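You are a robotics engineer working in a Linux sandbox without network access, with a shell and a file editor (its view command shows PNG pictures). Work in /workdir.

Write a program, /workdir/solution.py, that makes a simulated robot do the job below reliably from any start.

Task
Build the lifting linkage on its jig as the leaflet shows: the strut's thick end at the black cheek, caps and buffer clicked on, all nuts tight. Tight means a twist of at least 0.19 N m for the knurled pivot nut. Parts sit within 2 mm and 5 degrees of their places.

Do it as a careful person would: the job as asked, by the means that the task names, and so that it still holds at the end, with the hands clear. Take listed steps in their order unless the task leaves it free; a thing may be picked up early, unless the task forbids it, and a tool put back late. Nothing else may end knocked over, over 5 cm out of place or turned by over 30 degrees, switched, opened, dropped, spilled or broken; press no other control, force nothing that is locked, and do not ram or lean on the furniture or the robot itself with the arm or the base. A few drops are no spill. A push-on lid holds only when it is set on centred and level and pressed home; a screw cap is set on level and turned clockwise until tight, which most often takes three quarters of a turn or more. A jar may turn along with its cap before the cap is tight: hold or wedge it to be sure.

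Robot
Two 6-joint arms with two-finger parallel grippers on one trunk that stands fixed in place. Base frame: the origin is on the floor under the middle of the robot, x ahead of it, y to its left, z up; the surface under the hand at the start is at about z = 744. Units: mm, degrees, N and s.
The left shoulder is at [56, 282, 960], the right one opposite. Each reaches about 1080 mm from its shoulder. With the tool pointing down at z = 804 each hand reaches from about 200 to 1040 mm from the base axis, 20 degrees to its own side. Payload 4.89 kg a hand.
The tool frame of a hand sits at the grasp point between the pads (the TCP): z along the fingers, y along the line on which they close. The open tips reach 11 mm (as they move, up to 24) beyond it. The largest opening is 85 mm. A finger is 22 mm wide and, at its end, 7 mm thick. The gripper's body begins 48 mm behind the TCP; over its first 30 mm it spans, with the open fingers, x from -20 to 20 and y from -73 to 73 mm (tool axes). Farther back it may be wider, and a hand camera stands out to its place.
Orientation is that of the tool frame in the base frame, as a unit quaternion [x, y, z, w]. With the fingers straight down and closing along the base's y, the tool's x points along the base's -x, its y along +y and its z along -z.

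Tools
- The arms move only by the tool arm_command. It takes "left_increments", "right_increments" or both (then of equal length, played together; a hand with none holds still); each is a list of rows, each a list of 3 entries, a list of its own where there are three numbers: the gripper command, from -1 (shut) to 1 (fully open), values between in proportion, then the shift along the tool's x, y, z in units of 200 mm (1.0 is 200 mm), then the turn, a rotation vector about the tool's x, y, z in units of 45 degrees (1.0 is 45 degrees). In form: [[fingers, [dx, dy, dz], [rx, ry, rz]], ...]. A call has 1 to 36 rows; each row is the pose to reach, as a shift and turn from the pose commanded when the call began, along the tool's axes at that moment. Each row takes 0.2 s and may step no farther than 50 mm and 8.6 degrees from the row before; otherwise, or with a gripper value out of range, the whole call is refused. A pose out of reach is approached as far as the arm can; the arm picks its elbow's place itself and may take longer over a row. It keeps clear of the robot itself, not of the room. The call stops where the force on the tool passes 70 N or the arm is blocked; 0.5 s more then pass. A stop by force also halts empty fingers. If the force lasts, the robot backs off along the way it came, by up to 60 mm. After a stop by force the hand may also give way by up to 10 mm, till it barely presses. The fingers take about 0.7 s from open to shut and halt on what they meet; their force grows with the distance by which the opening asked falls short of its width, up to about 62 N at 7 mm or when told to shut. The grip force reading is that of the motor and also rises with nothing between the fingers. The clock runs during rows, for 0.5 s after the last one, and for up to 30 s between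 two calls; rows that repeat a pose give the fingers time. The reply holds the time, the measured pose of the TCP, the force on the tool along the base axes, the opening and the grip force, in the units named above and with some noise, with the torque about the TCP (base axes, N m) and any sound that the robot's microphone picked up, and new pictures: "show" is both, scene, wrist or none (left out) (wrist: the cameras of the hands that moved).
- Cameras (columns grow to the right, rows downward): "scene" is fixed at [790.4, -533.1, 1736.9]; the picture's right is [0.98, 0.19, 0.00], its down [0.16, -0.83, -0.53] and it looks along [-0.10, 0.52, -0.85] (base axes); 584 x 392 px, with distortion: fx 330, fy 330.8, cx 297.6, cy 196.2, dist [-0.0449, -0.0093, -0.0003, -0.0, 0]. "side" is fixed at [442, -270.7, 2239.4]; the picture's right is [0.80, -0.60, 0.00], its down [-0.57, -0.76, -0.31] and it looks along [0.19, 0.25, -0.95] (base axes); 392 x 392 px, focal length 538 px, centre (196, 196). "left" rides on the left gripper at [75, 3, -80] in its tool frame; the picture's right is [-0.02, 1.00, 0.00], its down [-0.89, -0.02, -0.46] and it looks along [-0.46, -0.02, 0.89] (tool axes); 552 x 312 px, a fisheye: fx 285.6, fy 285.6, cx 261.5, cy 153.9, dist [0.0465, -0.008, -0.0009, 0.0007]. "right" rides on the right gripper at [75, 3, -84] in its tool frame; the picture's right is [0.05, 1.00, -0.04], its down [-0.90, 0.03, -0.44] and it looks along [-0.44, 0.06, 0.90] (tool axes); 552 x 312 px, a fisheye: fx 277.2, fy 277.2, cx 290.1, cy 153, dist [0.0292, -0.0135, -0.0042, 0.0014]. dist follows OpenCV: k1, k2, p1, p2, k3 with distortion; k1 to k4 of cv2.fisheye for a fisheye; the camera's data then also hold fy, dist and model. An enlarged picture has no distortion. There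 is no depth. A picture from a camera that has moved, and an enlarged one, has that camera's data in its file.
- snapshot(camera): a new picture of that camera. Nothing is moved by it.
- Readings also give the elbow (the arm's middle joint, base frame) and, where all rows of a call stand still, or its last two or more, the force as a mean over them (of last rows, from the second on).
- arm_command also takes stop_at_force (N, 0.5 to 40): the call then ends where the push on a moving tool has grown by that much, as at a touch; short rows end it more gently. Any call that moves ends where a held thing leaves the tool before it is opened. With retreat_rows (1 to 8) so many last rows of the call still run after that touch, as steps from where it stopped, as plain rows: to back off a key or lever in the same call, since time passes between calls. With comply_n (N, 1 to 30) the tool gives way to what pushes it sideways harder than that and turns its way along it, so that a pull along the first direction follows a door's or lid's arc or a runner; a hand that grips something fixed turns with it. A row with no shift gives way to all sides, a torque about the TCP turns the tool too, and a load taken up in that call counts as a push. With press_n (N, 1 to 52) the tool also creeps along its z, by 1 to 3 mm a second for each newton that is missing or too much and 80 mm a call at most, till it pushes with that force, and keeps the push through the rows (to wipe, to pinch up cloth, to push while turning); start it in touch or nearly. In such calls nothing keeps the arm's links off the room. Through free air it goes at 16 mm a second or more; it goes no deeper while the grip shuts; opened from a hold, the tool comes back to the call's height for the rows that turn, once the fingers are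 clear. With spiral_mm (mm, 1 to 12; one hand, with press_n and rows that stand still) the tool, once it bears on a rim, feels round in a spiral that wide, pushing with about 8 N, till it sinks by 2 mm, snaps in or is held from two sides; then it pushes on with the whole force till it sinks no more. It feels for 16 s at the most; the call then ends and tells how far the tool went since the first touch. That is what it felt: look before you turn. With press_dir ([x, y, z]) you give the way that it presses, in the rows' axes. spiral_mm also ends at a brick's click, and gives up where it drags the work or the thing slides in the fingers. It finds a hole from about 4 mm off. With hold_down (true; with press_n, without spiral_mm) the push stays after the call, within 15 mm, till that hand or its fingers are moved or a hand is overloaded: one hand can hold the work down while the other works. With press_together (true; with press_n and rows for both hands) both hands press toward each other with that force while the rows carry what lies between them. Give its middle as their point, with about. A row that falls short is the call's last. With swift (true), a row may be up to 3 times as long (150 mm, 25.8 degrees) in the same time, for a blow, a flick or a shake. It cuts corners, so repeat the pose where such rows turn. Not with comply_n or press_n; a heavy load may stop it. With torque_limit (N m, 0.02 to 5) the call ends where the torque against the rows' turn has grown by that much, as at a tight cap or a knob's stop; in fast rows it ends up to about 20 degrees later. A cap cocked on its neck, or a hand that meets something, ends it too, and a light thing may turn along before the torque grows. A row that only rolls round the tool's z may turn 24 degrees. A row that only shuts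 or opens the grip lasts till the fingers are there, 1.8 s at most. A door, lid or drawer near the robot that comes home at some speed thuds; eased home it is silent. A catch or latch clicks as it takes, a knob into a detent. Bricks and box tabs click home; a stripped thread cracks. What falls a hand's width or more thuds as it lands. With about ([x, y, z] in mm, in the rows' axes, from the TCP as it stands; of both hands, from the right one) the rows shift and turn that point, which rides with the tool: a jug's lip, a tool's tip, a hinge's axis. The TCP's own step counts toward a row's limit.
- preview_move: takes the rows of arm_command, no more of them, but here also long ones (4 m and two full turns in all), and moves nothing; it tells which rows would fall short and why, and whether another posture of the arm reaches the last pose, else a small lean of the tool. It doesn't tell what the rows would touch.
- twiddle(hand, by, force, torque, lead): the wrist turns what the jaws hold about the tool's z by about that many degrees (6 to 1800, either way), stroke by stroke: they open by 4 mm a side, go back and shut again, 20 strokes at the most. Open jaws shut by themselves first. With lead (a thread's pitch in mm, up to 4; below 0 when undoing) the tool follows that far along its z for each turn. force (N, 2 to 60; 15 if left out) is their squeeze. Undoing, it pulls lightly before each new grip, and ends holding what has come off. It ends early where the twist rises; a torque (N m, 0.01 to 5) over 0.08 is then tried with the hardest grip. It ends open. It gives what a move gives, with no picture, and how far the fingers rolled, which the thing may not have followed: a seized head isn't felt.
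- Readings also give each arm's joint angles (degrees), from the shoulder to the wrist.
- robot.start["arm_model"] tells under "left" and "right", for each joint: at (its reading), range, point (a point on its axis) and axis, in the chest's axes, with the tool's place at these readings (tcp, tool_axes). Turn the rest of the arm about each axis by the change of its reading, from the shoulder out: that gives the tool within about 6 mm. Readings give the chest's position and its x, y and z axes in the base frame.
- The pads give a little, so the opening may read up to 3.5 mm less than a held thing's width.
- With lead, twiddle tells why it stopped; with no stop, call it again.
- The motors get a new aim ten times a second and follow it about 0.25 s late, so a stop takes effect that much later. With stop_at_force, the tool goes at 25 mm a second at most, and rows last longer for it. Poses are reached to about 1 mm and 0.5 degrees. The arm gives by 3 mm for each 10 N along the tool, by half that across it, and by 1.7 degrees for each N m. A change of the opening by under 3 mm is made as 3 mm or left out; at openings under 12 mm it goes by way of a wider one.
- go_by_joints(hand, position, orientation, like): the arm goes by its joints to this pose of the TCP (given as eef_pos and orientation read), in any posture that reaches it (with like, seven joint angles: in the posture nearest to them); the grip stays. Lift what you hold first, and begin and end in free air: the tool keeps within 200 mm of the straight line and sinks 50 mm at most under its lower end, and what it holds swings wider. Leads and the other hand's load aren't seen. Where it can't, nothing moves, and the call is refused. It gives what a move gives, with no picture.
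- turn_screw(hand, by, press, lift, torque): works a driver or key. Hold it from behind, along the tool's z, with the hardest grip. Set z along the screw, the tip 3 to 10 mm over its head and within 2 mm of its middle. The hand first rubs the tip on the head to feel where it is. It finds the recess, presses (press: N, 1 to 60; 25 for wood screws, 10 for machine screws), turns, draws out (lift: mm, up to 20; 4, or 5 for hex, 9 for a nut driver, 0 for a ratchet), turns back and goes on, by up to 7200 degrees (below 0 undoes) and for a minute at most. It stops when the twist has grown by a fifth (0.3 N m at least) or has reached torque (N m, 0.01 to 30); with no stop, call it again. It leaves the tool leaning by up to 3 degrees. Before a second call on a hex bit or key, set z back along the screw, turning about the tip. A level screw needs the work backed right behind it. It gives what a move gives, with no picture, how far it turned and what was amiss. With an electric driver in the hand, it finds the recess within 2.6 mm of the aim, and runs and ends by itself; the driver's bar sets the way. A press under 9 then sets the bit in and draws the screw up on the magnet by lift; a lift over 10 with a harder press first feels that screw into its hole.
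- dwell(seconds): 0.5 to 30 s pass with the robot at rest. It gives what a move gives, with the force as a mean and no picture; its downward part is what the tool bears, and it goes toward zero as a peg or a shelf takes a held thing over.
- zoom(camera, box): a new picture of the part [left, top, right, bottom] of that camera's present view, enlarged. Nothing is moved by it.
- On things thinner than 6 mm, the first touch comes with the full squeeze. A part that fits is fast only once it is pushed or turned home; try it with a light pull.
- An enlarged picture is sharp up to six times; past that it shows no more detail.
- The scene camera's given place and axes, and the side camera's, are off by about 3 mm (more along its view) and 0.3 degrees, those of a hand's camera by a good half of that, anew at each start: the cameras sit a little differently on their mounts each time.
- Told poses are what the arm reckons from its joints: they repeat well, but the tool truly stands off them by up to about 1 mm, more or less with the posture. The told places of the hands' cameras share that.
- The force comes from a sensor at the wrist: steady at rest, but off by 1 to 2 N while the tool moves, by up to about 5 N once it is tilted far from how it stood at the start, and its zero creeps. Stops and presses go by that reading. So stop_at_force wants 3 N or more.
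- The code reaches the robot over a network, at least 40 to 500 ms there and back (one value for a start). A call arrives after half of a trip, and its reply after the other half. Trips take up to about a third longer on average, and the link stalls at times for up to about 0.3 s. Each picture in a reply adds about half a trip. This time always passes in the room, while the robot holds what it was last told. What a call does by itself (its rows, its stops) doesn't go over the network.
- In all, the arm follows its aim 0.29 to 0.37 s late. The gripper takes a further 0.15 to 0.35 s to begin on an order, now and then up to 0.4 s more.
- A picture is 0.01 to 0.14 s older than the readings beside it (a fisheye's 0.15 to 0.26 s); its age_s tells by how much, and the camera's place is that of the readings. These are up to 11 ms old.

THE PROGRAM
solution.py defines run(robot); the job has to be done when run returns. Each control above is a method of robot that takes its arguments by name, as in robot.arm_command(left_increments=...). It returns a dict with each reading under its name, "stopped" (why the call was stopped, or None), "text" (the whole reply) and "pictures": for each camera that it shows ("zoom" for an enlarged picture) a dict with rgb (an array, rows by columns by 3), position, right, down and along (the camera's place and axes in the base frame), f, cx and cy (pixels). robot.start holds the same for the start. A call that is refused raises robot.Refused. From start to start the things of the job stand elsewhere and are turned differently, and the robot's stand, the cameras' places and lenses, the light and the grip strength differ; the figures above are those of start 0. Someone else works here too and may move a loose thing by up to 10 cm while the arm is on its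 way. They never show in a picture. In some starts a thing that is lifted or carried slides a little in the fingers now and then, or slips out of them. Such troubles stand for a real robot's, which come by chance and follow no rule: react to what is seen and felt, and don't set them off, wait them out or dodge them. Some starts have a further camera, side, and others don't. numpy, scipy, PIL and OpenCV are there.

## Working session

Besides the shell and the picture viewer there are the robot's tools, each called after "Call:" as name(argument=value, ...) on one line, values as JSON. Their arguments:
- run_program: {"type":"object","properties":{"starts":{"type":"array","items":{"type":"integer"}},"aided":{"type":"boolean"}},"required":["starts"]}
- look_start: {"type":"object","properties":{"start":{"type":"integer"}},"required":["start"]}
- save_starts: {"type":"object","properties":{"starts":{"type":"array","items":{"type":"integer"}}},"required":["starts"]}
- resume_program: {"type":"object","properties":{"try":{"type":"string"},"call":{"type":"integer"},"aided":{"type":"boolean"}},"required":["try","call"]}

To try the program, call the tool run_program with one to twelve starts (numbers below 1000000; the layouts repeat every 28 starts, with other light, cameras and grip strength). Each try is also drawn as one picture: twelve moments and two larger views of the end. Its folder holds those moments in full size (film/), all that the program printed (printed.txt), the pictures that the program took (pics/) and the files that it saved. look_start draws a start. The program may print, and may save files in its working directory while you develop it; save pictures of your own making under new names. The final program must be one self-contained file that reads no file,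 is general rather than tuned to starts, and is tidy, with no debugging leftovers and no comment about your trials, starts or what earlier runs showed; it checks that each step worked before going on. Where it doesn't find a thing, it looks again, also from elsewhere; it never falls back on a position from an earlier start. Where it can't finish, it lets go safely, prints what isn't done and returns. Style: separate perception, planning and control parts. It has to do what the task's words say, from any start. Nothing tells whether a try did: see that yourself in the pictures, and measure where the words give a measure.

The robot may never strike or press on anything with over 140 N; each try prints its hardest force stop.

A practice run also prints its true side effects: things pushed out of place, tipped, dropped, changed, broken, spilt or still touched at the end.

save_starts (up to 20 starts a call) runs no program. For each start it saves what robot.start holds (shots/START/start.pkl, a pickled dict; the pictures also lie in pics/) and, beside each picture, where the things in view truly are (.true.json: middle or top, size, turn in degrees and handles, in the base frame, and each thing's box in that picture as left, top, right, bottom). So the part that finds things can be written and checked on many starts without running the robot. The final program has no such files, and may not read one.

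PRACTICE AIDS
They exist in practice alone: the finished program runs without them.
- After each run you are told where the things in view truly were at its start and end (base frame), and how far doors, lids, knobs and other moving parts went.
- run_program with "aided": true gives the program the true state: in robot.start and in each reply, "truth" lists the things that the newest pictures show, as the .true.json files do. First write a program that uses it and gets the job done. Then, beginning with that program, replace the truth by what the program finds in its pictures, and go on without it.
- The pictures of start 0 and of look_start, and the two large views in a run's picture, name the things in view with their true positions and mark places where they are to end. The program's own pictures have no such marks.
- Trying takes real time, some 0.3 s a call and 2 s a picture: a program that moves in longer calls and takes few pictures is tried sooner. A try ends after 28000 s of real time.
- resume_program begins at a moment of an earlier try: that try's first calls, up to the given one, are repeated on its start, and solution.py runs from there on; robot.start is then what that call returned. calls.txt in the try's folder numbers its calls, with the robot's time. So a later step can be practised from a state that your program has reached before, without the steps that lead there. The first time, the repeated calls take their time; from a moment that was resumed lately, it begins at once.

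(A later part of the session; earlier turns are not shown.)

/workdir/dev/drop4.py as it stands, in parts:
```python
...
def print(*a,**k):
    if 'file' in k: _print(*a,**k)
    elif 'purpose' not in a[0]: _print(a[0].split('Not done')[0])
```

```bash
cd /workdir && sed -n 1790,2260p solution.py
```

```text
        """Shuts the fingers on a part; returns False if a closer look calls for another grasp."""
        hand, part, grasp = self.hand, leg.part, leg.grasp
        part.pose = part.pose @ leg.taken_as
        hand.asked_opening = FULL_OPENING
        views = []
        if part.kind.radius > 100:
            self.travel(self.viewpoint(raised(part.pose @ grasp.tool, 35)))
            planned = part.pose
            self.locate(part, views, 6)
            if norm(turn_of(inv(planned) @ part.pose)) > 5:
                return False
        hand.asked_opening = grasp.opening
        self.travel(hovering(part.pose @ grasp.tool))
        self.locate(part, views, 6)
        hand.go(backed_off(part.pose @ grasp.tool, 22), stride=15)
        self.locate(part, views, 2)
        if hand.feel(part.pose @ grasp.tool, 6):
            self.scene.felt += finger_solids(grasp.opening).near((0, 0, 20), grasp.opening / 2).at(hand.pose)
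            raise Trouble("the fingers met something")
        hand.set_fingers(0)
        self.part, self.grasp, self.hold = part, grasp, inv(hand.pose) @ part.pose
        self.check_hold()
        return True

    def lift(self):
        hand = self.hand
        slide = self.planner.way_out(self.part, hand.pose, self.grasp)
        if slide.any():
            hand.feel(moved(hand.pose, slide + 1.5 * UP), 15)
        hand.go(raised(hand.pose, 25), stride=10)
        self.check_hold()

    def check_hold(self):
        """Makes sure that the part is between the fingers, and finds how it sits there."""
        hand, kind = self.hand, self.part.kind
        if not self.is_holding:
            raise Trouble(f"the {kind.name} is not in the fingers")
        views = hand.look_over(carry(hand.pose @ self.hold, kind.skin))
        tool = views[0].tool if views else hand.pose
        pads, axes, spin = tool @ shift(z=15), tool[:3, :3], 0 if kind.is_round else 1
        on_pads = inv(pads) @ tool @ self.hold
        screens = self.scene.solids(without=self.part).near(place_of(tool), 90) + kind.solids.at(tool @ self.hold)
        matcher = Matcher(views, edges_at(on_pads, kind.edges_in(self.part.pose)), pads, screens)
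        fit = matcher.refine(pads, (0.5, 1, 0, 0.5, 1, spin), axes=axes)
        if fit.seen < 35:
            return
        if kind is not BAR:         # whose ends are out of view
            slid = matcher.search(lattice(np.r_[-8:9], [0], np.r_[-4:kind.sag + 1:2]), (3, 0.7, 3, 0.5, 5, spin),
                                  axes=axes, turns=lattice([0], np.r_[-18:19:2], [0]))
            fit = slid if slid.support > fit.support + 0.15 else fit
        if fit.support < 0.35:
            raise Trouble(f"the {kind.name} has turned in the fingers")
        self.hold = inv(tool) @ fit.pose @ on_pads

    @property
    def is_holding(self):
        return self.part is not None and -4.5 < self.hand.opening - self.grasp.width < 2

    def holding_at(self, pose):
        """The tool pose that puts the held part at this pose."""
        return pose @ inv(self.hold)

    def gap(self, goal):
        """How far the held part is above this pose."""
        return (self.hand.pose @ self.hold)[2, 3] - goal[2, 3]

    def look_at_seat(self, seat):
        span = np.linspace(-1, 1, 9) * (seat.kind.radius + 40)
        return self.hand.look_over(carry(self.jig @ seat.pose, lattice(span, span, [0])))

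    def _screens(self):
        """All that may hide a piece of the jig, where this arm finds it."""
        solids = self.scene.solids(without=self.part).near(place_of(self.jig), 220)
        solids = solids.at(self.jig @ inv(self.scene.jig))
        return solids if self.part is None else solids + self.part.kind.solids.at(self.hand.pose @ self.hold)

    def locate_jig(self, views, without=None):
        matcher = Matcher(views, self.scene.assembly_edges(without), self.jig, self._screens())
        fit = matcher.search(level_shifts(3), (1.5, 1.5, 0, 0, 0, 0.15))
        if fit.support < 0.3:
            raise Trouble("the jig does not look as it should")
        self.jig = fit.pose

    def insert(self, leg, seat):
        """Brings the held part on to its pins or into its pocket."""
        hand, on_jig = self.hand, inv(self.scene.jig) @ leg.goal
        self.lift()
        self.bring_over(raised(self.jig @ on_jig, seat.entry + 14))
        for attempt in range(3):
            self.check_hold()
            self.locate_jig(self.look_at_seat(seat))
            if self.lower(self.jig @ on_jig, seat, feel_round=attempt > 0):
                return
            hand.go(raised(hand.pose, 30), stride=10)
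        raise Trouble(f"the {seat.kind.name} does not go in")

    def lower(self, goal, seat, feel_round):
        """Lowers the held part toward this pose in its seat; tells whether it got past the rim."""
        hand, rim = self.hand, seat.entry - 2.5
        unturned = THREAD_LENGTH if seat.kind is NUT else 0.0

        def may_jump():
            """Whether it is caught so high that a firm push would end in a hard landing."""
            return seat.force == FIRM and self.gap(goal) > (rim if seat.clicks else seat.entry)

        hand.settle(self.holding_at(raised(goal, seat.entry + 3)))
        hand.heard_snap = False
        hand.feel(raised(hand.pose, unturned - self.gap(goal) - 1.5), 8)
        if not self.is_holding:
            raise Trouble(f"the {seat.kind.name} has slipped out")
        if may_jump() or feel_round and self.gap(goal) > rim:
            hand.press(12, spiral_mm=4)
        if not may_jump() and (seat.force == FIRM or self.gap(goal) > unturned + 1):
            hand.push_home(seat.force, hand.pose[2, 3] - self.gap(goal) + unturned, till_snap=seat.clicks)
        return self.gap(goal) < rim

    def put_on(self, leg, seat):
        """Puts the held part in its seat and lets go; tells whether it was felt or heard to go home."""
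        part = self.part
        self.insert(leg, seat)
        is_down = self.gap(self.jig @ seat.pose) < 2
        part.pose, part.seat = self.scene.jig @ seat.pose, seat
        self.let_go()
        part.has_clicked = self.hand.heard_snap
        return part.has_clicked if seat.clicks else is_down

    def screw_on(self, leg, seat):
        """Screws the held nut tight and lets go. If the fingers lose it, it stays on its pin to be taken anew."""
        nut, twist = self.part, 0.0
        if not nut.is_over(leg.goal):
            self.insert(leg, seat)
        with suppress(Trouble):
            twist = self.screw(self.jig @ seat.pose)
        nut.pose = raised(self.scene.jig @ seat.pose, np.clip(self.gap(self.jig @ seat.pose), 0, THREAD_LENGTH))
        nut.seat = seat if twist > SNUG else None
        if twist > SNUG:
            print(f"The {seat} {'is' if twist >= TIGHT else 'may not be'} tight: it took {twist:.2f} N m.")
        self.let_go()
        return twist > SNUG

    def screw(self, goal):
        """Runs the held nut down with a light grip and tightens it with a hard one; returns the twist."""
        hand, grasp, gap = self.hand, self.grasp, self.gap(goal)
        nut = hand.pose @ self.hold
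        home = shift(*place_of(nut)[:2], goal[2, 3]) @ turn(z=heading(nut))
        first, last = self.planner.stroke(hand.side, self.part, home, grasp)
        pace = 22.0 if grasp.tool[2, 2] < -0.999 else 12.0

        def tool_at(angle):
            return self.holding_at(raised(home, max(gap - 0.5, 0)) @ turn(z=angle))

        def sweep(opening, start, end):
            nonlocal gap
            angles = np.linspace(start, end, int(np.ceil(abs(end - start) / pace)) + 1)
            hand.asked_opening = opening
            hand.play([tool_at(angle) for angle in angles], origin=tool_at(start), swift=True)
            gap -= THREAD_PITCH * max(start - end, 0) / 360
            return hand.twist_about(place_of(home))

        angle = twist = 0.0
        while twist < TIGHT and gap > -5 and first - last > 25:
            sweep(grasp.width - 2, angle, last)
            if hand.squeeze < 5:
                break
            idle, angle = sweep(grasp.opening, last, first), first
            if norm(place_of(hand.pose) - place_of(tool_at(first))) > 1:
                hand.go(tool_at(first))
            for step in TIGHTENING_STEPS if gap < 0 else ():
                twist, angle = max(twist, sweep(0, angle, angle - step) - idle), angle - step
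                if twist > AMPLY_TIGHT or angle < (first - 11 if twist < SNUG else last + 12):
                    break
        return twist

    def looks_seated(self, part):
        hand, kind, seat = self.hand, part.kind, part.seat
        if kind.radius > 100:
            self.travel(self.viewpoint(hand.pose))
        goal = self.jig @ seat.pose
        views = hand.look_over(carry(goal, kind.skin))
        with suppress(Trouble):
            self.locate_jig(views if kind.radius > 100 else self.look_at_seat(seat), without=part)
        goal = self.jig @ seat.pose
        tilt = 0.3 if kind.is_round else 3
        fit = Matcher(views, kind.edges, goal, self._screens()).search(
            lattice([0], [0], np.arange(-1, seat.entry + 3)), (0.1, 0.1, 5, tilt, tilt, 0))
        return fit.support > 0.5 and abs(carry(fit.pose, kind.footing) - carry(goal, kind.footing)).max() < 1.4

    def push(self, part, tool, opening):
        """Bears down on a part with the fingertips; returns how far above this tool pose they come to rest."""
        hand, seat, tool = self.hand, part.seat, self.jig @ inv(self.scene.jig) @ tool
        hand.asked_opening, hand.heard_snap = opening, part.has_clicked
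        self.travel(raised(tool, seat.entry + 12))
        hand.feel(raised(tool, -1), 6)
        hand.push_home(seat.force, tool[2, 3], till_snap=seat.clicks)
        gap, part.has_clicked = hand.pose[2, 3] - tool[2, 3], hand.heard_snap
        hand.go(raised(hand.pose, 45), stride=15)
        return gap

    def drag(self, tool, slide):
        """Draws along whatever the fingertips meet at about this pose."""
        hand = self.hand
        hand.asked_opening = 0
        self.travel(raised(tool, 20))
        if hand.feel(raised(tool, -20), 5):
            hand.press(8)
            hand.feel(moved(hand.pose, slide - 2 * UP), 20)
        hand.go(raised(hand.pose, 45), stride=15)

    def set_down(self, goal, headroom=0.0):
        self.bring_over(raised(goal, 20), headroom)
        self.check_hold()
        self.hand.feel(self.holding_at(raised(goal, -1.5)), 5)
        self.part.pose = goal
        self.let_go()

    def give_up(self):
        """Lowers what is still held on to whatever lies below, and lets go of it."""
        hand, part = self.hand, self.part
        if self.is_holding:
            hand.feel(raised(hand.pose, -150), 6)
        if part.seat is None:
            part.pose = hand.pose @ self.hold
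        self.let_go()

    def let_go(self):
        self.hand.set_fingers(self.grasp.opening)
        self.part = None
        self.hand.go(backed_off(self.hand.pose, 35), stride=15)


# ======================================================================================
# The job
# ======================================================================================

class Job:
    def __init__(self, robot):
        self.hands = {side: Hand(robot, side) for side in ("left", "right")}
        self.todo = leaflet()
        self.scene = self.planner = self.at_work = None
        self.jammed = None              # the seat into which pushing did not bring its part
        self.fitters = {}
        self.camera_heights = cycle((1190, 1160, 1220))

    def call_on(self, side):
        """Takes the other hand out of the way of this one."""
        for hand in self.hands.values():
            rest = tool_pose((420, hand.sign * 560, 1090))
            if hand.side != side and norm(place_of(hand.pose) - place_of(rest)) > 20:
                hand.move(raised(hand.pose, 30), moved(hand.pose, (-60, 0, 70)), rest)
        self.at_work = side
        return self.hands.get(side)

    def overview(self):
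        """Views of the whole bench, each time from another height."""
        views, height = [], next(self.camera_heights)
        for side in self.hands:
            hand = self.call_on(side)
            hand.asked_opening = FULL_OPENING
            for x, pitch, ys in ((540, 18, (550, 330, 110)), (710, 8, (110, 330, 550))):
                for y in ys:
                    tool = tool_pose((0, 0, 0), pitch=pitch)
                    hand.move(moved(tool, (x, hand.sign * y, height) - place_of(tool @ hand.camera.mount)), rest=2)
                    views.append(hand.look_ahead())
        return views

    def view_jig(self, side, jig):
        """Views of the jig from several sides, by which to calibrate this hand's camera."""
        hand, views = self.call_on(side), []
        end = np.sign(jig[1, 0]) * hand.sign
        pocket, middle = shift(end * POCKET_X), shift(end * 50, -20)
        for spot, yaw, most_pitch in ((pocket, 0, 15), (pocket, -70, 0), (pocket, 0, -20),
                                      (pocket, 70, 0), (middle, 0, 0)):
            if tools := hand.reach.viewpoints(hand.camera.mount, place_of(jig @ spot), 260, yaw, most_pitch):
                hand.move(tools[0], rest=2)
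                views.append(hand.look(carry(jig @ spot, lattice((-80, 0, 80), (-80, 0, 80), [0]))))
        return views

    def touch_jig(self, side):
        """The height at which this hand feels a bare spot of the jig, if it reaches one."""
        hand, scene = self.call_on(side), self.scene
        spots = carry(scene.jig, lattice((-185, -75, -40, 0, 40, 75, 185), (0, -35, 35), [tip_reach(0)]))
        things = JIG_GUIDES.at(scene.jig) + union(part.solids for part in scene.parts)
        tools = [tool for tool in map(tool_pose, spots[norm(spots - place_of(scene.jig), axis=1).argsort()])
                 if things.distance(carry(tool, finger_points(0))).min() > 10]
        tool = max(tools, key=lambda tool: min(hand.reach.spare(raised(tool, 80)), 120), default=None)
        if tool is None or hand.reach.spare(raised(tool, 80)) < 5:
            return None
        hand.asked_opening = 0
        hand.go(raised(tool, 75), raised(tool, 20))
        if not hand.feel(raised(tool, -8), 4):
            raise Trouble("the jig is not felt where it was seen")
        hand.press(3)
        height = hand.pose[2, 3] - tip_reach(0)
        hand.go(raised(tool, 80))
        return height if abs(height - scene.jig[2, 3]) < 4 else None

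    def prepare(self):
        """Finds the jig and the parts, and calibrates both hands on the jig."""
        for _ in range(3):
            overview = self.overview()
            if (jig := Survey(overview).find_jig((742, 758))) is None:
                continue
            views = {side: self.view_jig(side, jig) for side in reversed(self.hands)}
            jigs = {side: calibrate(hand.camera, views[side], jig) for side, hand in self.hands.items()}
            if all(found is not None for found in jigs.values()):
                break
        else:
            raise Trouble("the jig is not found")
        for side, hand in self.hands.items():
            balance_white(hand.camera, views[side], jigs[side])
        self.scene = Scene(midway(*jigs.values()), Survey(overview))
        for side, hand in self.hands.items():
            felt = calibrate(hand.camera, views[side], jigs[side], self.touch_jig(side))
            jigs[side] = jigs[side] if felt is None else felt
        survey = Survey(overview)
        self.scene = Scene(midway(*jigs.values()), survey)
        self.planner = Planner(self.scene, {side: hand.reach for side, hand in self.hands.items()})
        self.fitters = {side: Fitter(hand, self.scene, self.planner, jigs[side])
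                        for side, hand in self.hands.items()}
        for kind in KINDS:
            for _ in range(self.scene.missing(kind)):
                self.look_for(kind, survey)
        self.scene.map_bench(survey)

    def nearest_fitter(self, place):
        spare = {side: hand.reach.spare(tool_pose((max(place[0], 520), place[1], 900)))
                 for side, hand in self.hands.items()}
        side = self.at_work if spare.get(self.at_work, 0) > 100 else max(spare, key=spare.get)
        self.call_on(side)
        return self.fitters[side]

    def look_for(self, kind, survey):
        """Looks closely at the places where this survey suggests a lost part, till it is found."""
        for part in islice(self.scene.suspects(survey, kind), 4):
            if self.scene.confirm(part, self.nearest_fitter(part.middle).inspect(part)):
                return

    def find_anew(self, part):
        """Searches around a part whose place is in doubt, for it and for what it may have knocked aside."""
        place = part.middle
        survey = Survey(self.nearest_fitter(place).look_around(place), place[:2] - 280, (560, 560))
        self.scene.parts.remove(part)
        knocked = self.scene.gone_from(survey, place)
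        for other in knocked:
            self.scene.parts.remove(other)
        for lost in (part, *knocked):
            self.look_for(lost.kind, survey)

    def advance(self, seat):
        """Takes the next step toward filling this seat."""
        scene, planner, kind = self.scene, self.planner, seat.kind
        if scene.missing(kind):
            survey = Survey(self.overview())
            self.look_for(kind, survey)
            scene.map_bench(survey)
        goal, in_the_way = scene.jig @ seat.pose, scene.in_the_way_of(seat)
        parts = in_the_way or scene.loose_on_jig(kind) or scene.loose(kind)
        if len(in_the_way) > 1 or in_the_way and parts[0].kind is not kind:
            leg = planner.best_leg(parts)
        elif in_the_way and parts[0].is_over(goal) and kind is not NUT and seat is not self.jammed:
            parts[0].pose, parts[0].seat = goal, seat
            return self.push_down(parts[0])
        else:
            leg = planner.best_leg(parts, goal)
        leg = leg or planner.best_leg(scene.crowding(parts) if parts else scene.lying_high())
        if leg:
            return self.carry(leg, seat)
        scene.felt = Solids()
        for part in parts:
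            if drag := planner.drag(part):
                side, tool, slide = drag
                self.call_on(side)
                self.fitters[side].drag(tool, slide)
                return self.find_anew(part)
        raise Trouble(f"no {kind.name} is found within reach")

    def carry(self, leg, seat):
        self.call_on(leg.side)
        fitter, part = self.fitters[leg.side], leg.part
        build_in = fitter.screw_on if part.kind is NUT else fitter.put_on
        try:
            if not fitter.pick(leg):
                return
            self.jammed = None
            if not leg.is_last:
                fitter.lift()
                fitter.set_down(leg.goal)
            elif build_in(leg, seat) and fitter.looks_seated(part):
                return
        except Trouble:
            self.recover(part, fitter)
            raise
        if part.seat:
            self.push_down(part)
        elif tilt_of(part.pose) > 3:
            self.find_anew(part)

    def push_down(self, part):
        """Pushes on each end of a part with the fingertips, and so feels and hears whether it is home."""
        for _ in range(3):
            gaps = []
            for *point, opening in part.kind.pushes:
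                if push := self.planner.push(part, carry(part.pose, point), opening):
                    side, tool = push
                    self.call_on(side)
                    gaps.append(self.fitters[side].push(part, tool, opening))
            if gaps and min(gaps) < -min(part.seat.entry / 3, 4):
                self.find_anew(part)
                raise Trouble(f"the {part.kind.name} is not in its seat")
            is_down = max(gaps, default=np.inf) < 1.5
            if is_down and (part.has_clicked or not part.seat.clicks):
                return
        if not is_down:
            self.jammed = part.seat
            self.find_anew(part)
            raise Trouble(f"the {part.kind.name} does not go right down")
        print(f"The {part.seat} is right down, but was not heard to click.")

    def recover(self, part, fitter):
        """Frees the hand, and finds anew a part whose place is in doubt."""
        hand = fitter.hand
        if fitter.is_holding and part.seat is None:
            with suppress(Trouble):
                hand.go(raised(hand.pose, 40), stride=10)
                fitter.set_down(part.pose, headroom=part.kind.sag + part.kind.radius / 8)
        if fitter.part is not None:
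            fitter.give_up()
        if part.seat is None:
            self.find_anew(part)

    def build(self, seat):
        trouble = Trouble("there is no way to its seat")
        for _ in range(20):
            try:
                self.advance(seat)
            except Trouble as error:
                trouble = error
                print(f"Setback with the {seat}: {trouble}.")
                if self.scene.is_filled(seat) or any(fitter.part for fitter in self.fitters.values()):
                    break
            if self.scene.is_filled(seat):
                return
        raise trouble

    def withdraw(self):
        """Leaves both hands empty and well clear of the work."""
        for fitter in self.fitters.values():
            if fitter.part is not None:
                with suppress(Trouble):
                    fitter.give_up()
        with suppress(Trouble):
            self.call_on(None)

    def run(self):
        try:
            self.prepare()
            while self.todo:
                self.build(self.todo[0])
                self.todo.pop(0)
            print("The linkage is built.")
        except Exception as trouble:    # whatever the cause, the hands still have to let go
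            print(f"Stopped: {trouble}. Not done: {', '.join(map(str, self.todo))}.")
        self.withdraw()


def run(robot):
    Job(robot).run()
```

```bash
cd /workdir && python3 - <<'E'
import ast,re,collections
src=open('solution.py').read()
t=ast.parse(src)
names=set()
for n in ast.walk(t):
    if isinstance(n,(ast.FunctionDef,ast.ClassDef)): names.add(n.name)
for n in t.body:
    if isinstance(n,ast.Assign):
        for x in ast.walk(n.targets[0]):
            if isinstance(x,ast.Name): names.add(x.id)
    if isinstance(n,(ast.Import,ast.ImportFrom)):
        for a in n.names: names.add(a.asname or a.name)
print([n for n in names if len(re.findall(r'\b'+re.escape(n)+r'\b',src))<2])
print(max(len(l) for l in src.splitlines()))
E
cp solution.py dev/final_v056.py; md5sum solution.py
```

```text
['__str__', '__add__']
118
55e91c1ccd163dd74afbb093e3a32465  solution.py
```

Call:
run_program(starts=[99,100,102,103,104,106,107])

```text
start 99: the program ran to its end; ended at 1193 s after 628 calls; force stops 0; side effects: none; picture: runs/057_start99/film.png
truly, at the start (base frame, mm): pinned column cheek middle [830.0, 11.0, 771.0], turned -91.0 degrees; outer column cheek middle [785.0, 156.0, 759.0], turned -43.0 degrees; flanged bush middle [544.0, -524.0, 756.0], turned 153.0 degrees; flanged bush middle [642.0, -301.0, 756.0], turned -93.0 degrees; pinned head cheek middle [730.0, -482.0, 771.0], turned -107.0 degrees; outer head cheek middle [752.0, -608.0, 759.0], turned -40.0 degrees; flanged bush middle [658.0, -551.0, 756.0], turned -21.0 degrees; flanged bush middle [485.0, -514.0, 756.0], turned 163.0 degrees; gas strut middle [552.0, -356.0, 763.0], turned -94.0 degrees; linkage bar middle [636.0, 56.0, 754.0], turned -99.0 degrees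; linkage bar middle [690.0, -74.0, 754.0], turned -110.0 degrees; eye cap middle [499.0, -631.0, 748.0], turned -75.0 degrees; knurled pivot nut middle [766.0, 277.0, 749.0], turned 160.0 degrees; knurled pivot nut middle [905.0, 151.0, 749.0], turned 98.0 degrees; eye cap middle [588.0, -521.0, 748.0], turned -30.0 degrees; knurled pivot nut middle [630.0, -425.0, 749.0], turned 159.0 degrees
truly, at the end (base frame, mm): pinned column cheek middle [814.0, -97.0, 781.0], turned -100.0 degrees; outer column cheek middle [814.0, -97.0, 790.0], turned -100.0 degrees; flanged bush middle [807.0, -380.0, 773.0], turned 144.0 degrees; flanged bush middle [855.0, -104.0, 773.0], turned -103.0 degrees; pinned head cheek middle [766.0, -372.0, 781.0], turned -100.0 degrees; outer head cheek middle [766.0, -372.0, 790.0], turned -100.0 degrees; flanged bush middle [773.0, -89.0, 774.0], turned -45.0 degrees; flanged bush middle [724.0, -365.0, 773.0], turned 169.0 degrees; gas strut middle [790.0, -234.0, 772.0], turned -95.0 degrees; linkage bar middle [748.0, -227.0, 775.0], turned -100.0 degrees; linkage bar middle [831.0, -242.0, 775.0], turned -100.0 degrees; eye cap middle [779.0, -356.0, 781.0], turned -100.0 degrees; knurled pivot nut middle [807.0, -380.0, 800.0], turned 144.0 degrees; knurled pivot nut middle [724.0, -365.0, 800.0], turned 81.0 degrees; eye cap middle [801.0, -113.0, 781.0], turned -115.0 degrees; knurled pivot nut middle [855.0, -104.0, 800.0], turned 144.0 degrees
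The knurled pivot nut on the rear column pin is tight: it took 0.34 N m.
The knurled pivot nut on the front column pin is tight: it took 0.30 N m.
The knurled pivot nut on the rear head pin is tight: it took 0.41 N m.
The knurled pivot nut on the front head pin is tight: it took 0.41 N m.
The linkage is built.

start 100: the program ran to its end; ended at 1438 s after 752 calls; force stops 0; side effects: none; picture: runs/057_start100/film.png
truly, at the start (base frame, mm): pinned column cheek middle [812.0, 227.0, 762.0], turned 104.0 degrees; outer column cheek middle [914.0, -419.0, 749.0], turned -29.0 degrees; flanged bush middle [752.0, -72.0, 747.0], turned -86.0 degrees; flanged bush middle [729.0, -189.0, 747.0], turned 43.0 degrees; pinned head cheek middle [970.0, -282.0, 762.0], turned -124.0 degrees; outer head cheek middle [841.0, 380.0, 749.0], turned -72.0 degrees; flanged bush middle [723.0, -274.0, 747.0], turned -49.0 degrees; flanged bush middle [724.0, -518.0, 747.0], turned 150.0 degrees; gas strut middle [652.0, -195.0, 754.0], turned -88.0 degrees; linkage bar middle [602.0, 126.0, 745.0], turned -86.0 degrees; linkage bar middle [686.0, 181.0, 745.0], turned -80.0 degrees; eye cap middle [691.0, -427.0, 739.0], turned -144.0 degrees; knurled pivot nut middle [685.0, 426.0, 740.0], turned -127.0 degrees; knurled pivot nut middle [729.0, 326.0, 740.0], turned 24.0 degrees; eye cap middle [871.0, -343.0, 739.0], turned 163.0 degrees; knurled pivot nut middle [814.0, -371.0, 740.0], turned -117.0 degrees
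truly, at the end (base frame, mm): pinned column cheek middle [845.0, 117.0, 772.0], turned -87.0 degrees; outer column cheek middle [845.0, 117.0, 781.0], turned -87.0 degrees; flanged bush middle [887.0, 119.0, 764.0], turned -72.0 degrees; flanged bush middle [803.0, 115.0, 764.0], turned 30.0 degrees; pinned head cheek middle [859.0, -163.0, 772.0], turned -87.0 degrees; outer head cheek middle [859.0, -163.0, 781.0], turned -87.0 degrees; flanged bush middle [901.0, -161.0, 764.0], turned -72.0 degrees; flanged bush middle [817.0, -165.0, 764.0], turned 149.0 degrees; gas strut middle [852.0, -23.0, 763.0], turned -82.0 degrees; linkage bar middle [810.0, -24.0, 766.0], turned -87.0 degrees; linkage bar middle [894.0, -21.0, 766.0], turned -87.0 degrees; eye cap middle [868.0, -144.0, 772.0], turned 159.0 degrees; knurled pivot nut middle [803.0, 115.0, 791.0], turned -130.0 degrees; knurled pivot nut middle [887.0, 119.0, 791.0], turned 22.0 degrees; eye cap middle [836.0, 99.0, 772.0], turned 137.0 degrees; knurled pivot nut middle [817.0, -165.0, 791.0], turned -121.0 degrees
Setback with the gas strut on the studs: the left arm was stopped (stopped in row 8 (left hand): the held thing left the tool).
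Setback with the flanged bush on the front column pin: the left arm was stopped (stopped in row 14 (left hand): the held thing left the tool).
The knurled pivot nut on the rear column pin is tight: it took 0.32 N m.
The knurled pivot nut on the front column pin is tight: it took 0.34 N m.
The knurled pivot nut on the rear head pin is tight: it took 0.41 N m.
The knurled pivot nut on the front head pin is tight: it took 0.34 N m.
The linkage is built.

start 102: the program ran to its end; ended at 1221 s after 589 calls; force stops 0; side effects: none; picture: runs/057_start102/film.png
truly, at the start (base frame, mm): pinned column cheek middle [794.0, -501.0, 772.0], turned -18.0 degrees; outer column cheek middle [865.0, 141.0, 760.0], turned -116.0 degrees; flanged bush middle [588.0, -169.0, 757.0], turned -119.0 degrees; flanged bush middle [596.0, -117.0, 757.0], turned 131.0 degrees; pinned head cheek middle [899.0, 42.0, 772.0], turned -65.0 degrees; outer head cheek middle [776.0, -598.0, 760.0], turned -83.0 degrees; flanged bush middle [691.0, -473.0, 757.0], turned 123.0 degrees; flanged bush middle [620.0, -554.0, 757.0], turned 2.0 degrees; gas strut middle [624.0, -357.0, 764.0], turned -103.0 degrees; linkage bar middle [653.0, -23.0, 755.0], turned -94.0 degrees; linkage bar middle [726.0, -221.0, 755.0], turned 88.0 degrees; eye cap middle [704.0, -632.0, 749.0], turned 145.0 degrees; knurled pivot nut middle [697.0, 310.0, 750.0], turned -120.0 degrees; knurled pivot nut middle [683.0, -535.0, 750.0], turned -176.0 degrees; eye cap middle [709.0, 184.0, 749.0], turned -169.0 degrees; knurled pivot nut middle [714.0, -416.0, 750.0], turned 49.0 degrees
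truly, at the end (base frame, mm): pinned column cheek middle [874.0, -88.0, 782.0], turned -100.0 degrees; outer column cheek middle [875.0, -88.0, 792.0], turned -100.0 degrees; flanged bush middle [833.0, -81.0, 775.0], turned -144.0 degrees; flanged bush middle [916.0, -95.0, 775.0], turned 137.0 degrees; pinned head cheek middle [827.0, -364.0, 782.0], turned -100.0 degrees; outer head cheek middle [827.0, -364.0, 792.0], turned -100.0 degrees; flanged bush middle [868.0, -371.0, 775.0], turned 83.0 degrees; flanged bush middle [785.0, -357.0, 775.0], turned 7.0 degrees; gas strut middle [850.0, -226.0, 773.0], turned -95.0 degrees; linkage bar middle [810.0, -219.0, 776.0], turned -100.0 degrees; linkage bar middle [893.0, -233.0, 776.0], turned 80.0 degrees; eye cap middle [840.0, -348.0, 782.0], turned 105.0 degrees; knurled pivot nut middle [785.0, -357.0, 802.0], turned -164.0 degrees; knurled pivot nut middle [833.0, -81.0, 802.0], turned -176.0 degrees; eye cap middle [861.0, -104.0, 782.0], turned 106.0 degrees; knurled pivot nut middle [916.0, -95.0, 802.0], turned 50.0 degrees
The knurled pivot nut on the rear column pin is tight: it took 0.34 N m.
The knurled pivot nut on the front column pin is tight: it took 0.37 N m.
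The knurled pivot nut on the rear head pin is tight: it took 0.33 N m.
The knurled pivot nut on the front head pin is tight: it took 0.31 N m.
The linkage is built.

start 103: the program ran to its end; ended at 1221 s after 627 calls; force stops 0; side effects: none; picture: runs/057_start103/film.png
truly, at the start (base frame, mm): pinned column cheek middle [718.0, -370.0, 769.0], turned 96.0 degrees; outer column cheek middle [806.0, 280.0, 758.0], turned -42.0 degrees; flanged bush middle [610.0, -191.0, 754.0], turned 111.0 degrees; flanged bush middle [543.0, -407.0, 754.0], turned 165.0 degrees; pinned head cheek middle [819.0, 168.0, 769.0], turned 92.0 degrees; outer head cheek middle [780.0, -484.0, 758.0], turned 53.0 degrees; flanged bush middle [664.0, -569.0, 754.0], turned 71.0 degrees; flanged bush middle [543.0, -353.0, 754.0], turned -118.0 degrees; gas strut middle [483.0, -262.0, 761.0], turned -95.0 degrees; linkage bar middle [529.0, 144.0, 752.0], turned -99.0 degrees; linkage bar middle [611.0, 80.0, 752.0], turned -89.0 degrees; eye cap middle [574.0, 329.0, 746.0], turned -112.0 degrees; knurled pivot nut middle [516.0, 331.0, 747.0], turned 161.0 degrees; knurled pivot nut middle [543.0, -202.0, 747.0], turned 82.0 degrees; eye cap middle [469.0, -470.0, 746.0], turned -68.0 degrees; knurled pivot nut middle [642.0, -306.0, 747.0], turned -29.0 degrees
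truly, at the end (base frame, mm): pinned column cheek middle [741.0, 63.0, 779.0], turned -93.0 degrees; outer column cheek middle [742.0, 63.0, 788.0], turned -93.0 degrees; flanged bush middle [783.0, 61.0, 772.0], turned 108.0 degrees; flanged bush middle [768.0, -219.0, 772.0], turned 147.0 degrees; pinned head cheek middle [726.0, -217.0, 779.0], turned -93.0 degrees; outer head cheek middle [726.0, -217.0, 788.0], turned 87.0 degrees; flanged bush middle [684.0, -214.0, 772.0], turned 68.0 degrees; flanged bush middle [699.0, 65.0, 772.0], turned -121.0 degrees; gas strut middle [733.0, -78.0, 770.0], turned -88.0 degrees; linkage bar middle [776.0, -79.0, 773.0], turned -93.0 degrees; linkage bar middle [692.0, -74.0, 773.0], turned 87.0 degrees; eye cap middle [730.0, 45.0, 779.0], turned 140.0 degrees; knurled pivot nut middle [783.0, 60.0, 798.0], turned 153.0 degrees; knurled pivot nut middle [699.0, 65.0, 798.0], turned 71.0 degrees; knurled pivot nut middle [768.0, -219.0, 798.0], turned -85.0 degrees; knurled pivot nut middle [684.0, -214.0, 798.0], turned -149.0 degrees
The knurled pivot nut on the rear column pin is tight: it took 0.31 N m.
The knurled pivot nut on the front column pin is tight: it took 0.44 N m.
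The knurled pivot nut on the rear head pin is tight: it took 0.33 N m.
The knurled pivot nut on the front head pin is tight: it took 0.39 N m.
The linkage is built.

start 104: the program ran to its end; ended at 1306 s after 620 calls; force stops 0; side effects: none; picture: runs/057_start104/film.png
truly, at the start (base frame, mm): pinned column cheek middle [766.0, -184.0, 759.0], turned -93.0 degrees; outer column cheek middle [787.0, -309.0, 747.0], turned 103.0 degrees; flanged bush middle [629.0, 32.0, 743.0], turned 165.0 degrees; flanged bush middle [619.0, -43.0, 743.0], turned -166.0 degrees; pinned head cheek middle [697.0, 328.0, 759.0], turned 75.0 degrees; outer head cheek middle [701.0, 450.0, 747.0], turned 95.0 degrees; flanged bush middle [647.0, -349.0, 743.0], turned 9.0 degrees; flanged bush middle [559.0, -201.0, 743.0], turned 27.0 degrees; gas strut middle [491.0, -104.0, 750.0], turned -93.0 degrees; linkage bar middle [519.0, 258.0, 741.0], turned -100.0 degrees; linkage bar middle [588.0, 233.0, 741.0], turned -93.0 degrees; eye cap middle [663.0, -159.0, 735.0], turned -178.0 degrees; knurled pivot nut middle [591.0, 534.0, 736.0], turned 44.0 degrees; knurled pivot nut middle [578.0, 448.0, 736.0], turned -49.0 degrees; eye cap middle [568.0, -136.0, 735.0], turned 87.0 degrees; knurled pivot nut middle [567.0, -404.0, 736.0], turned 33.0 degrees
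truly, at the end (base frame, mm): pinned column cheek middle [729.0, 200.0, 769.0], turned -90.0 degrees; outer column cheek middle [729.0, 201.0, 778.0], turned 89.0 degrees; flanged bush middle [688.0, 201.0, 761.0], turned 150.0 degrees; flanged bush middle [771.0, 200.0, 761.0], turned -167.0 degrees; pinned head cheek middle [728.0, -80.0, 769.0], turned -90.0 degrees; outer head cheek middle [728.0, -79.0, 778.0], turned 89.0 degrees; flanged bush middle [770.0, -80.0, 761.0], turned 9.0 degrees; flanged bush middle [686.0, -79.0, 761.0], turned 27.0 degrees; gas strut middle [728.0, 61.0, 759.0], turned -86.0 degrees; linkage bar middle [687.0, 61.0, 762.0], turned -90.0 degrees; linkage bar middle [771.0, 60.0, 762.0], turned -90.0 degrees; eye cap middle [738.0, -62.0, 769.0], turned 77.0 degrees; knurled pivot nut middle [687.0, 201.0, 788.0], turned 32.0 degrees; knurled pivot nut middle [771.0, 200.0, 788.0], turned -62.0 degrees; eye cap middle [719.0, 183.0, 769.0], turned -3.0 degrees; knurled pivot nut middle [686.0, -79.0, 788.0], turned 19.0 degrees
Setback with the flanged bush on the rear head pin: the flanged bush is not where it was seen.
The knurled pivot nut on the rear column pin is tight: it took 0.70 N m.
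The knurled pivot nut on the front column pin is tight: it took 0.67 N m.
The knurled pivot nut on the rear head pin is tight: it took 0.66 N m.
The knurled pivot nut on the front head pin is tight: it took 0.43 N m.
The linkage is built.

start 106: the program ran to its end; ended at 1645 s after 833 calls; force stops 0; side effects: none; picture: runs/057_start106/film.png
truly, at the start (base frame, mm): pinned column cheek middle [715.0, -450.0, 769.0], turned -112.0 degrees; outer column cheek middle [632.0, -529.0, 756.0], turned 177.0 degrees; flanged bush middle [568.0, -284.0, 753.0], turned -68.0 degrees; flanged bush middle [510.0, -301.0, 753.0], turned 23.0 degrees; pinned head cheek middle [764.0, 70.0, 769.0], turned -92.0 degrees; outer head cheek middle [785.0, 157.0, 756.0], turned 82.0 degrees; flanged bush middle [520.0, -232.0, 753.0], turned 71.0 degrees; flanged bush middle [438.0, -503.0, 753.0], turned -60.0 degrees; gas strut middle [460.0, -278.0, 760.0], turned -105.0 degrees; linkage bar middle [549.0, 84.0, 751.0], turned -114.0 degrees; linkage bar middle [649.0, 96.0, 751.0], turned -111.0 degrees; knurled pivot nut middle [568.0, 325.0, 746.0], turned 106.0 degrees; knurled pivot nut middle [766.0, 342.0, 746.0], turned -86.0 degrees; eye cap middle [580.0, -382.0, 745.0], turned -85.0 degrees; knurled pivot nut middle [522.0, -679.0, 746.0], turned 93.0 degrees; knurled pivot nut middle [498.0, -576.0, 746.0], turned 17.0 degrees
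truly, at the end (base frame, mm): pinned column cheek middle [726.0, -45.0, 779.0], turned -99.0 degrees; outer column cheek middle [726.0, -45.0, 788.0], turned 80.0 degrees; flanged bush middle [685.0, -38.0, 771.0], turned -92.0 degrees; flanged bush middle [722.0, -329.0, 771.0], turned 0.0 degrees; pinned head cheek middle [680.0, -322.0, 779.0], turned -100.0 degrees; outer head cheek middle [681.0, -322.0, 788.0], turned 80.0 degrees; flanged bush middle [768.0, -52.0, 771.0], turned 69.0 degrees; flanged bush middle [639.0, -314.0, 771.0], turned -55.0 degrees; gas strut middle [703.0, -183.0, 769.0], turned -95.0 degrees; linkage bar middle [663.0, -176.0, 772.0], turned -99.0 degrees; linkage bar middle [745.0, -190.0, 772.0], turned -99.0 degrees; knurled pivot nut middle [685.0, -38.0, 798.0], turned 94.0 degrees; knurled pivot nut middle [768.0, -52.0, 798.0], turned -101.0 degrees; eye cap middle [713.0, -61.0, 778.0], turned 145.0 degrees; knurled pivot nut middle [639.0, -315.0, 798.0], turned 77.0 degrees; knurled pivot nut middle [722.0, -329.0, 798.0], turned 101.0 degrees
Setback with the flanged bush on the rear column pin: the right arm was stopped (stopped in row 13 (right hand): the held thing left the tool).
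The knurled pivot nut on the rear column pin is tight: it took 0.39 N m.
The knurled pivot nut on the front column pin is tight: it took 0.31 N m.
Setback with the knurled pivot nut on the rear head pin: the knurled pivot nut is not where it was seen.
The knurled pivot nut on the rear head pin is tight: it took 0.34 N m.
The knurled pivot nut on the front head pin is tight: it took 0.36 N m.
The linkage is built.

start 107: the program ran to its end; ended at 1389 s after 692 calls; force stops 0; side effects: none; picture: runs/057_start107/film.png
truly, at the start (base frame, mm): pinned column cheek middle [911.0, -128.0, 766.0], turned -74.0 degrees; outer column cheek middle [991.0, -225.0, 752.0], turned -64.0 degrees; flanged bush middle [811.0, -186.0, 750.0], turned -141.0 degrees; flanged bush middle [866.0, -250.0, 750.0], turned 5.0 degrees; pinned head cheek middle [754.0, 377.0, 766.0], turned 97.0 degrees; outer head cheek middle [813.0, 490.0, 752.0], turned 124.0 degrees; flanged bush middle [721.0, -273.0, 750.0], turned 109.0 degrees; flanged bush middle [802.0, -286.0, 750.0], turned -104.0 degrees; gas strut middle [669.0, -108.0, 757.0], turned -88.0 degrees; linkage bar middle [575.0, 279.0, 748.0], turned -78.0 degrees; linkage bar middle [650.0, 274.0, 748.0], turned -78.0 degrees; eye cap middle [853.0, -205.0, 742.0], turned -54.0 degrees; knurled pivot nut middle [721.0, -7.0, 743.0], turned 15.0 degrees; knurled pivot nut middle [764.0, 618.0, 743.0], turned 11.0 degrees; eye cap middle [692.0, -300.0, 742.0], turned -114.0 degrees; knurled pivot nut middle [562.0, 530.0, 743.0], turned 132.0 degrees
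truly, at the end (base frame, mm): pinned column cheek middle [819.0, 274.0, 776.0], turned -78.0 degrees; outer column cheek middle [819.0, 274.0, 785.0], turned -78.0 degrees; flanged bush middle [860.0, 283.0, 768.0], turned -114.0 degrees; flanged bush middle [919.0, 9.0, 768.0], turned 17.0 degrees; pinned head cheek middle [878.0, 0.0, 776.0], turned -78.0 degrees; outer head cheek middle [878.0, 1.0, 785.0], turned 102.0 degrees; flanged bush middle [778.0, 266.0, 768.0], turned 151.0 degrees; flanged bush middle [837.0, -8.0, 768.0], turned -91.0 degrees; gas strut middle [848.0, 137.0, 766.0], turned -73.0 degrees; linkage bar middle [808.0, 129.0, 769.0], turned -78.0 degrees; linkage bar middle [890.0, 146.0, 769.0], turned -78.0 degrees; eye cap middle [884.0, 20.0, 775.0], turned 3.0 degrees; knurled pivot nut middle [860.0, 283.0, 795.0], turned 6.0 degrees; knurled pivot nut middle [837.0, -8.0, 795.0], turned 3.0 degrees; eye cap middle [813.0, 255.0, 775.0], turned -102.0 degrees; knurled pivot nut middle [778.0, 266.0, 795.0], turned 122.0 degrees
The knurled pivot nut on the rear column pin is tight: it took 0.36 N m.
The knurled pivot nut on the front column pin is tight: it took 0.31 N m.
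The knurled pivot nut on the rear head pin is tight: it took 0.30 N m.
The knurled pivot nut on the front head pin is tight: it took 0.31 N m.
The linkage is built.
```

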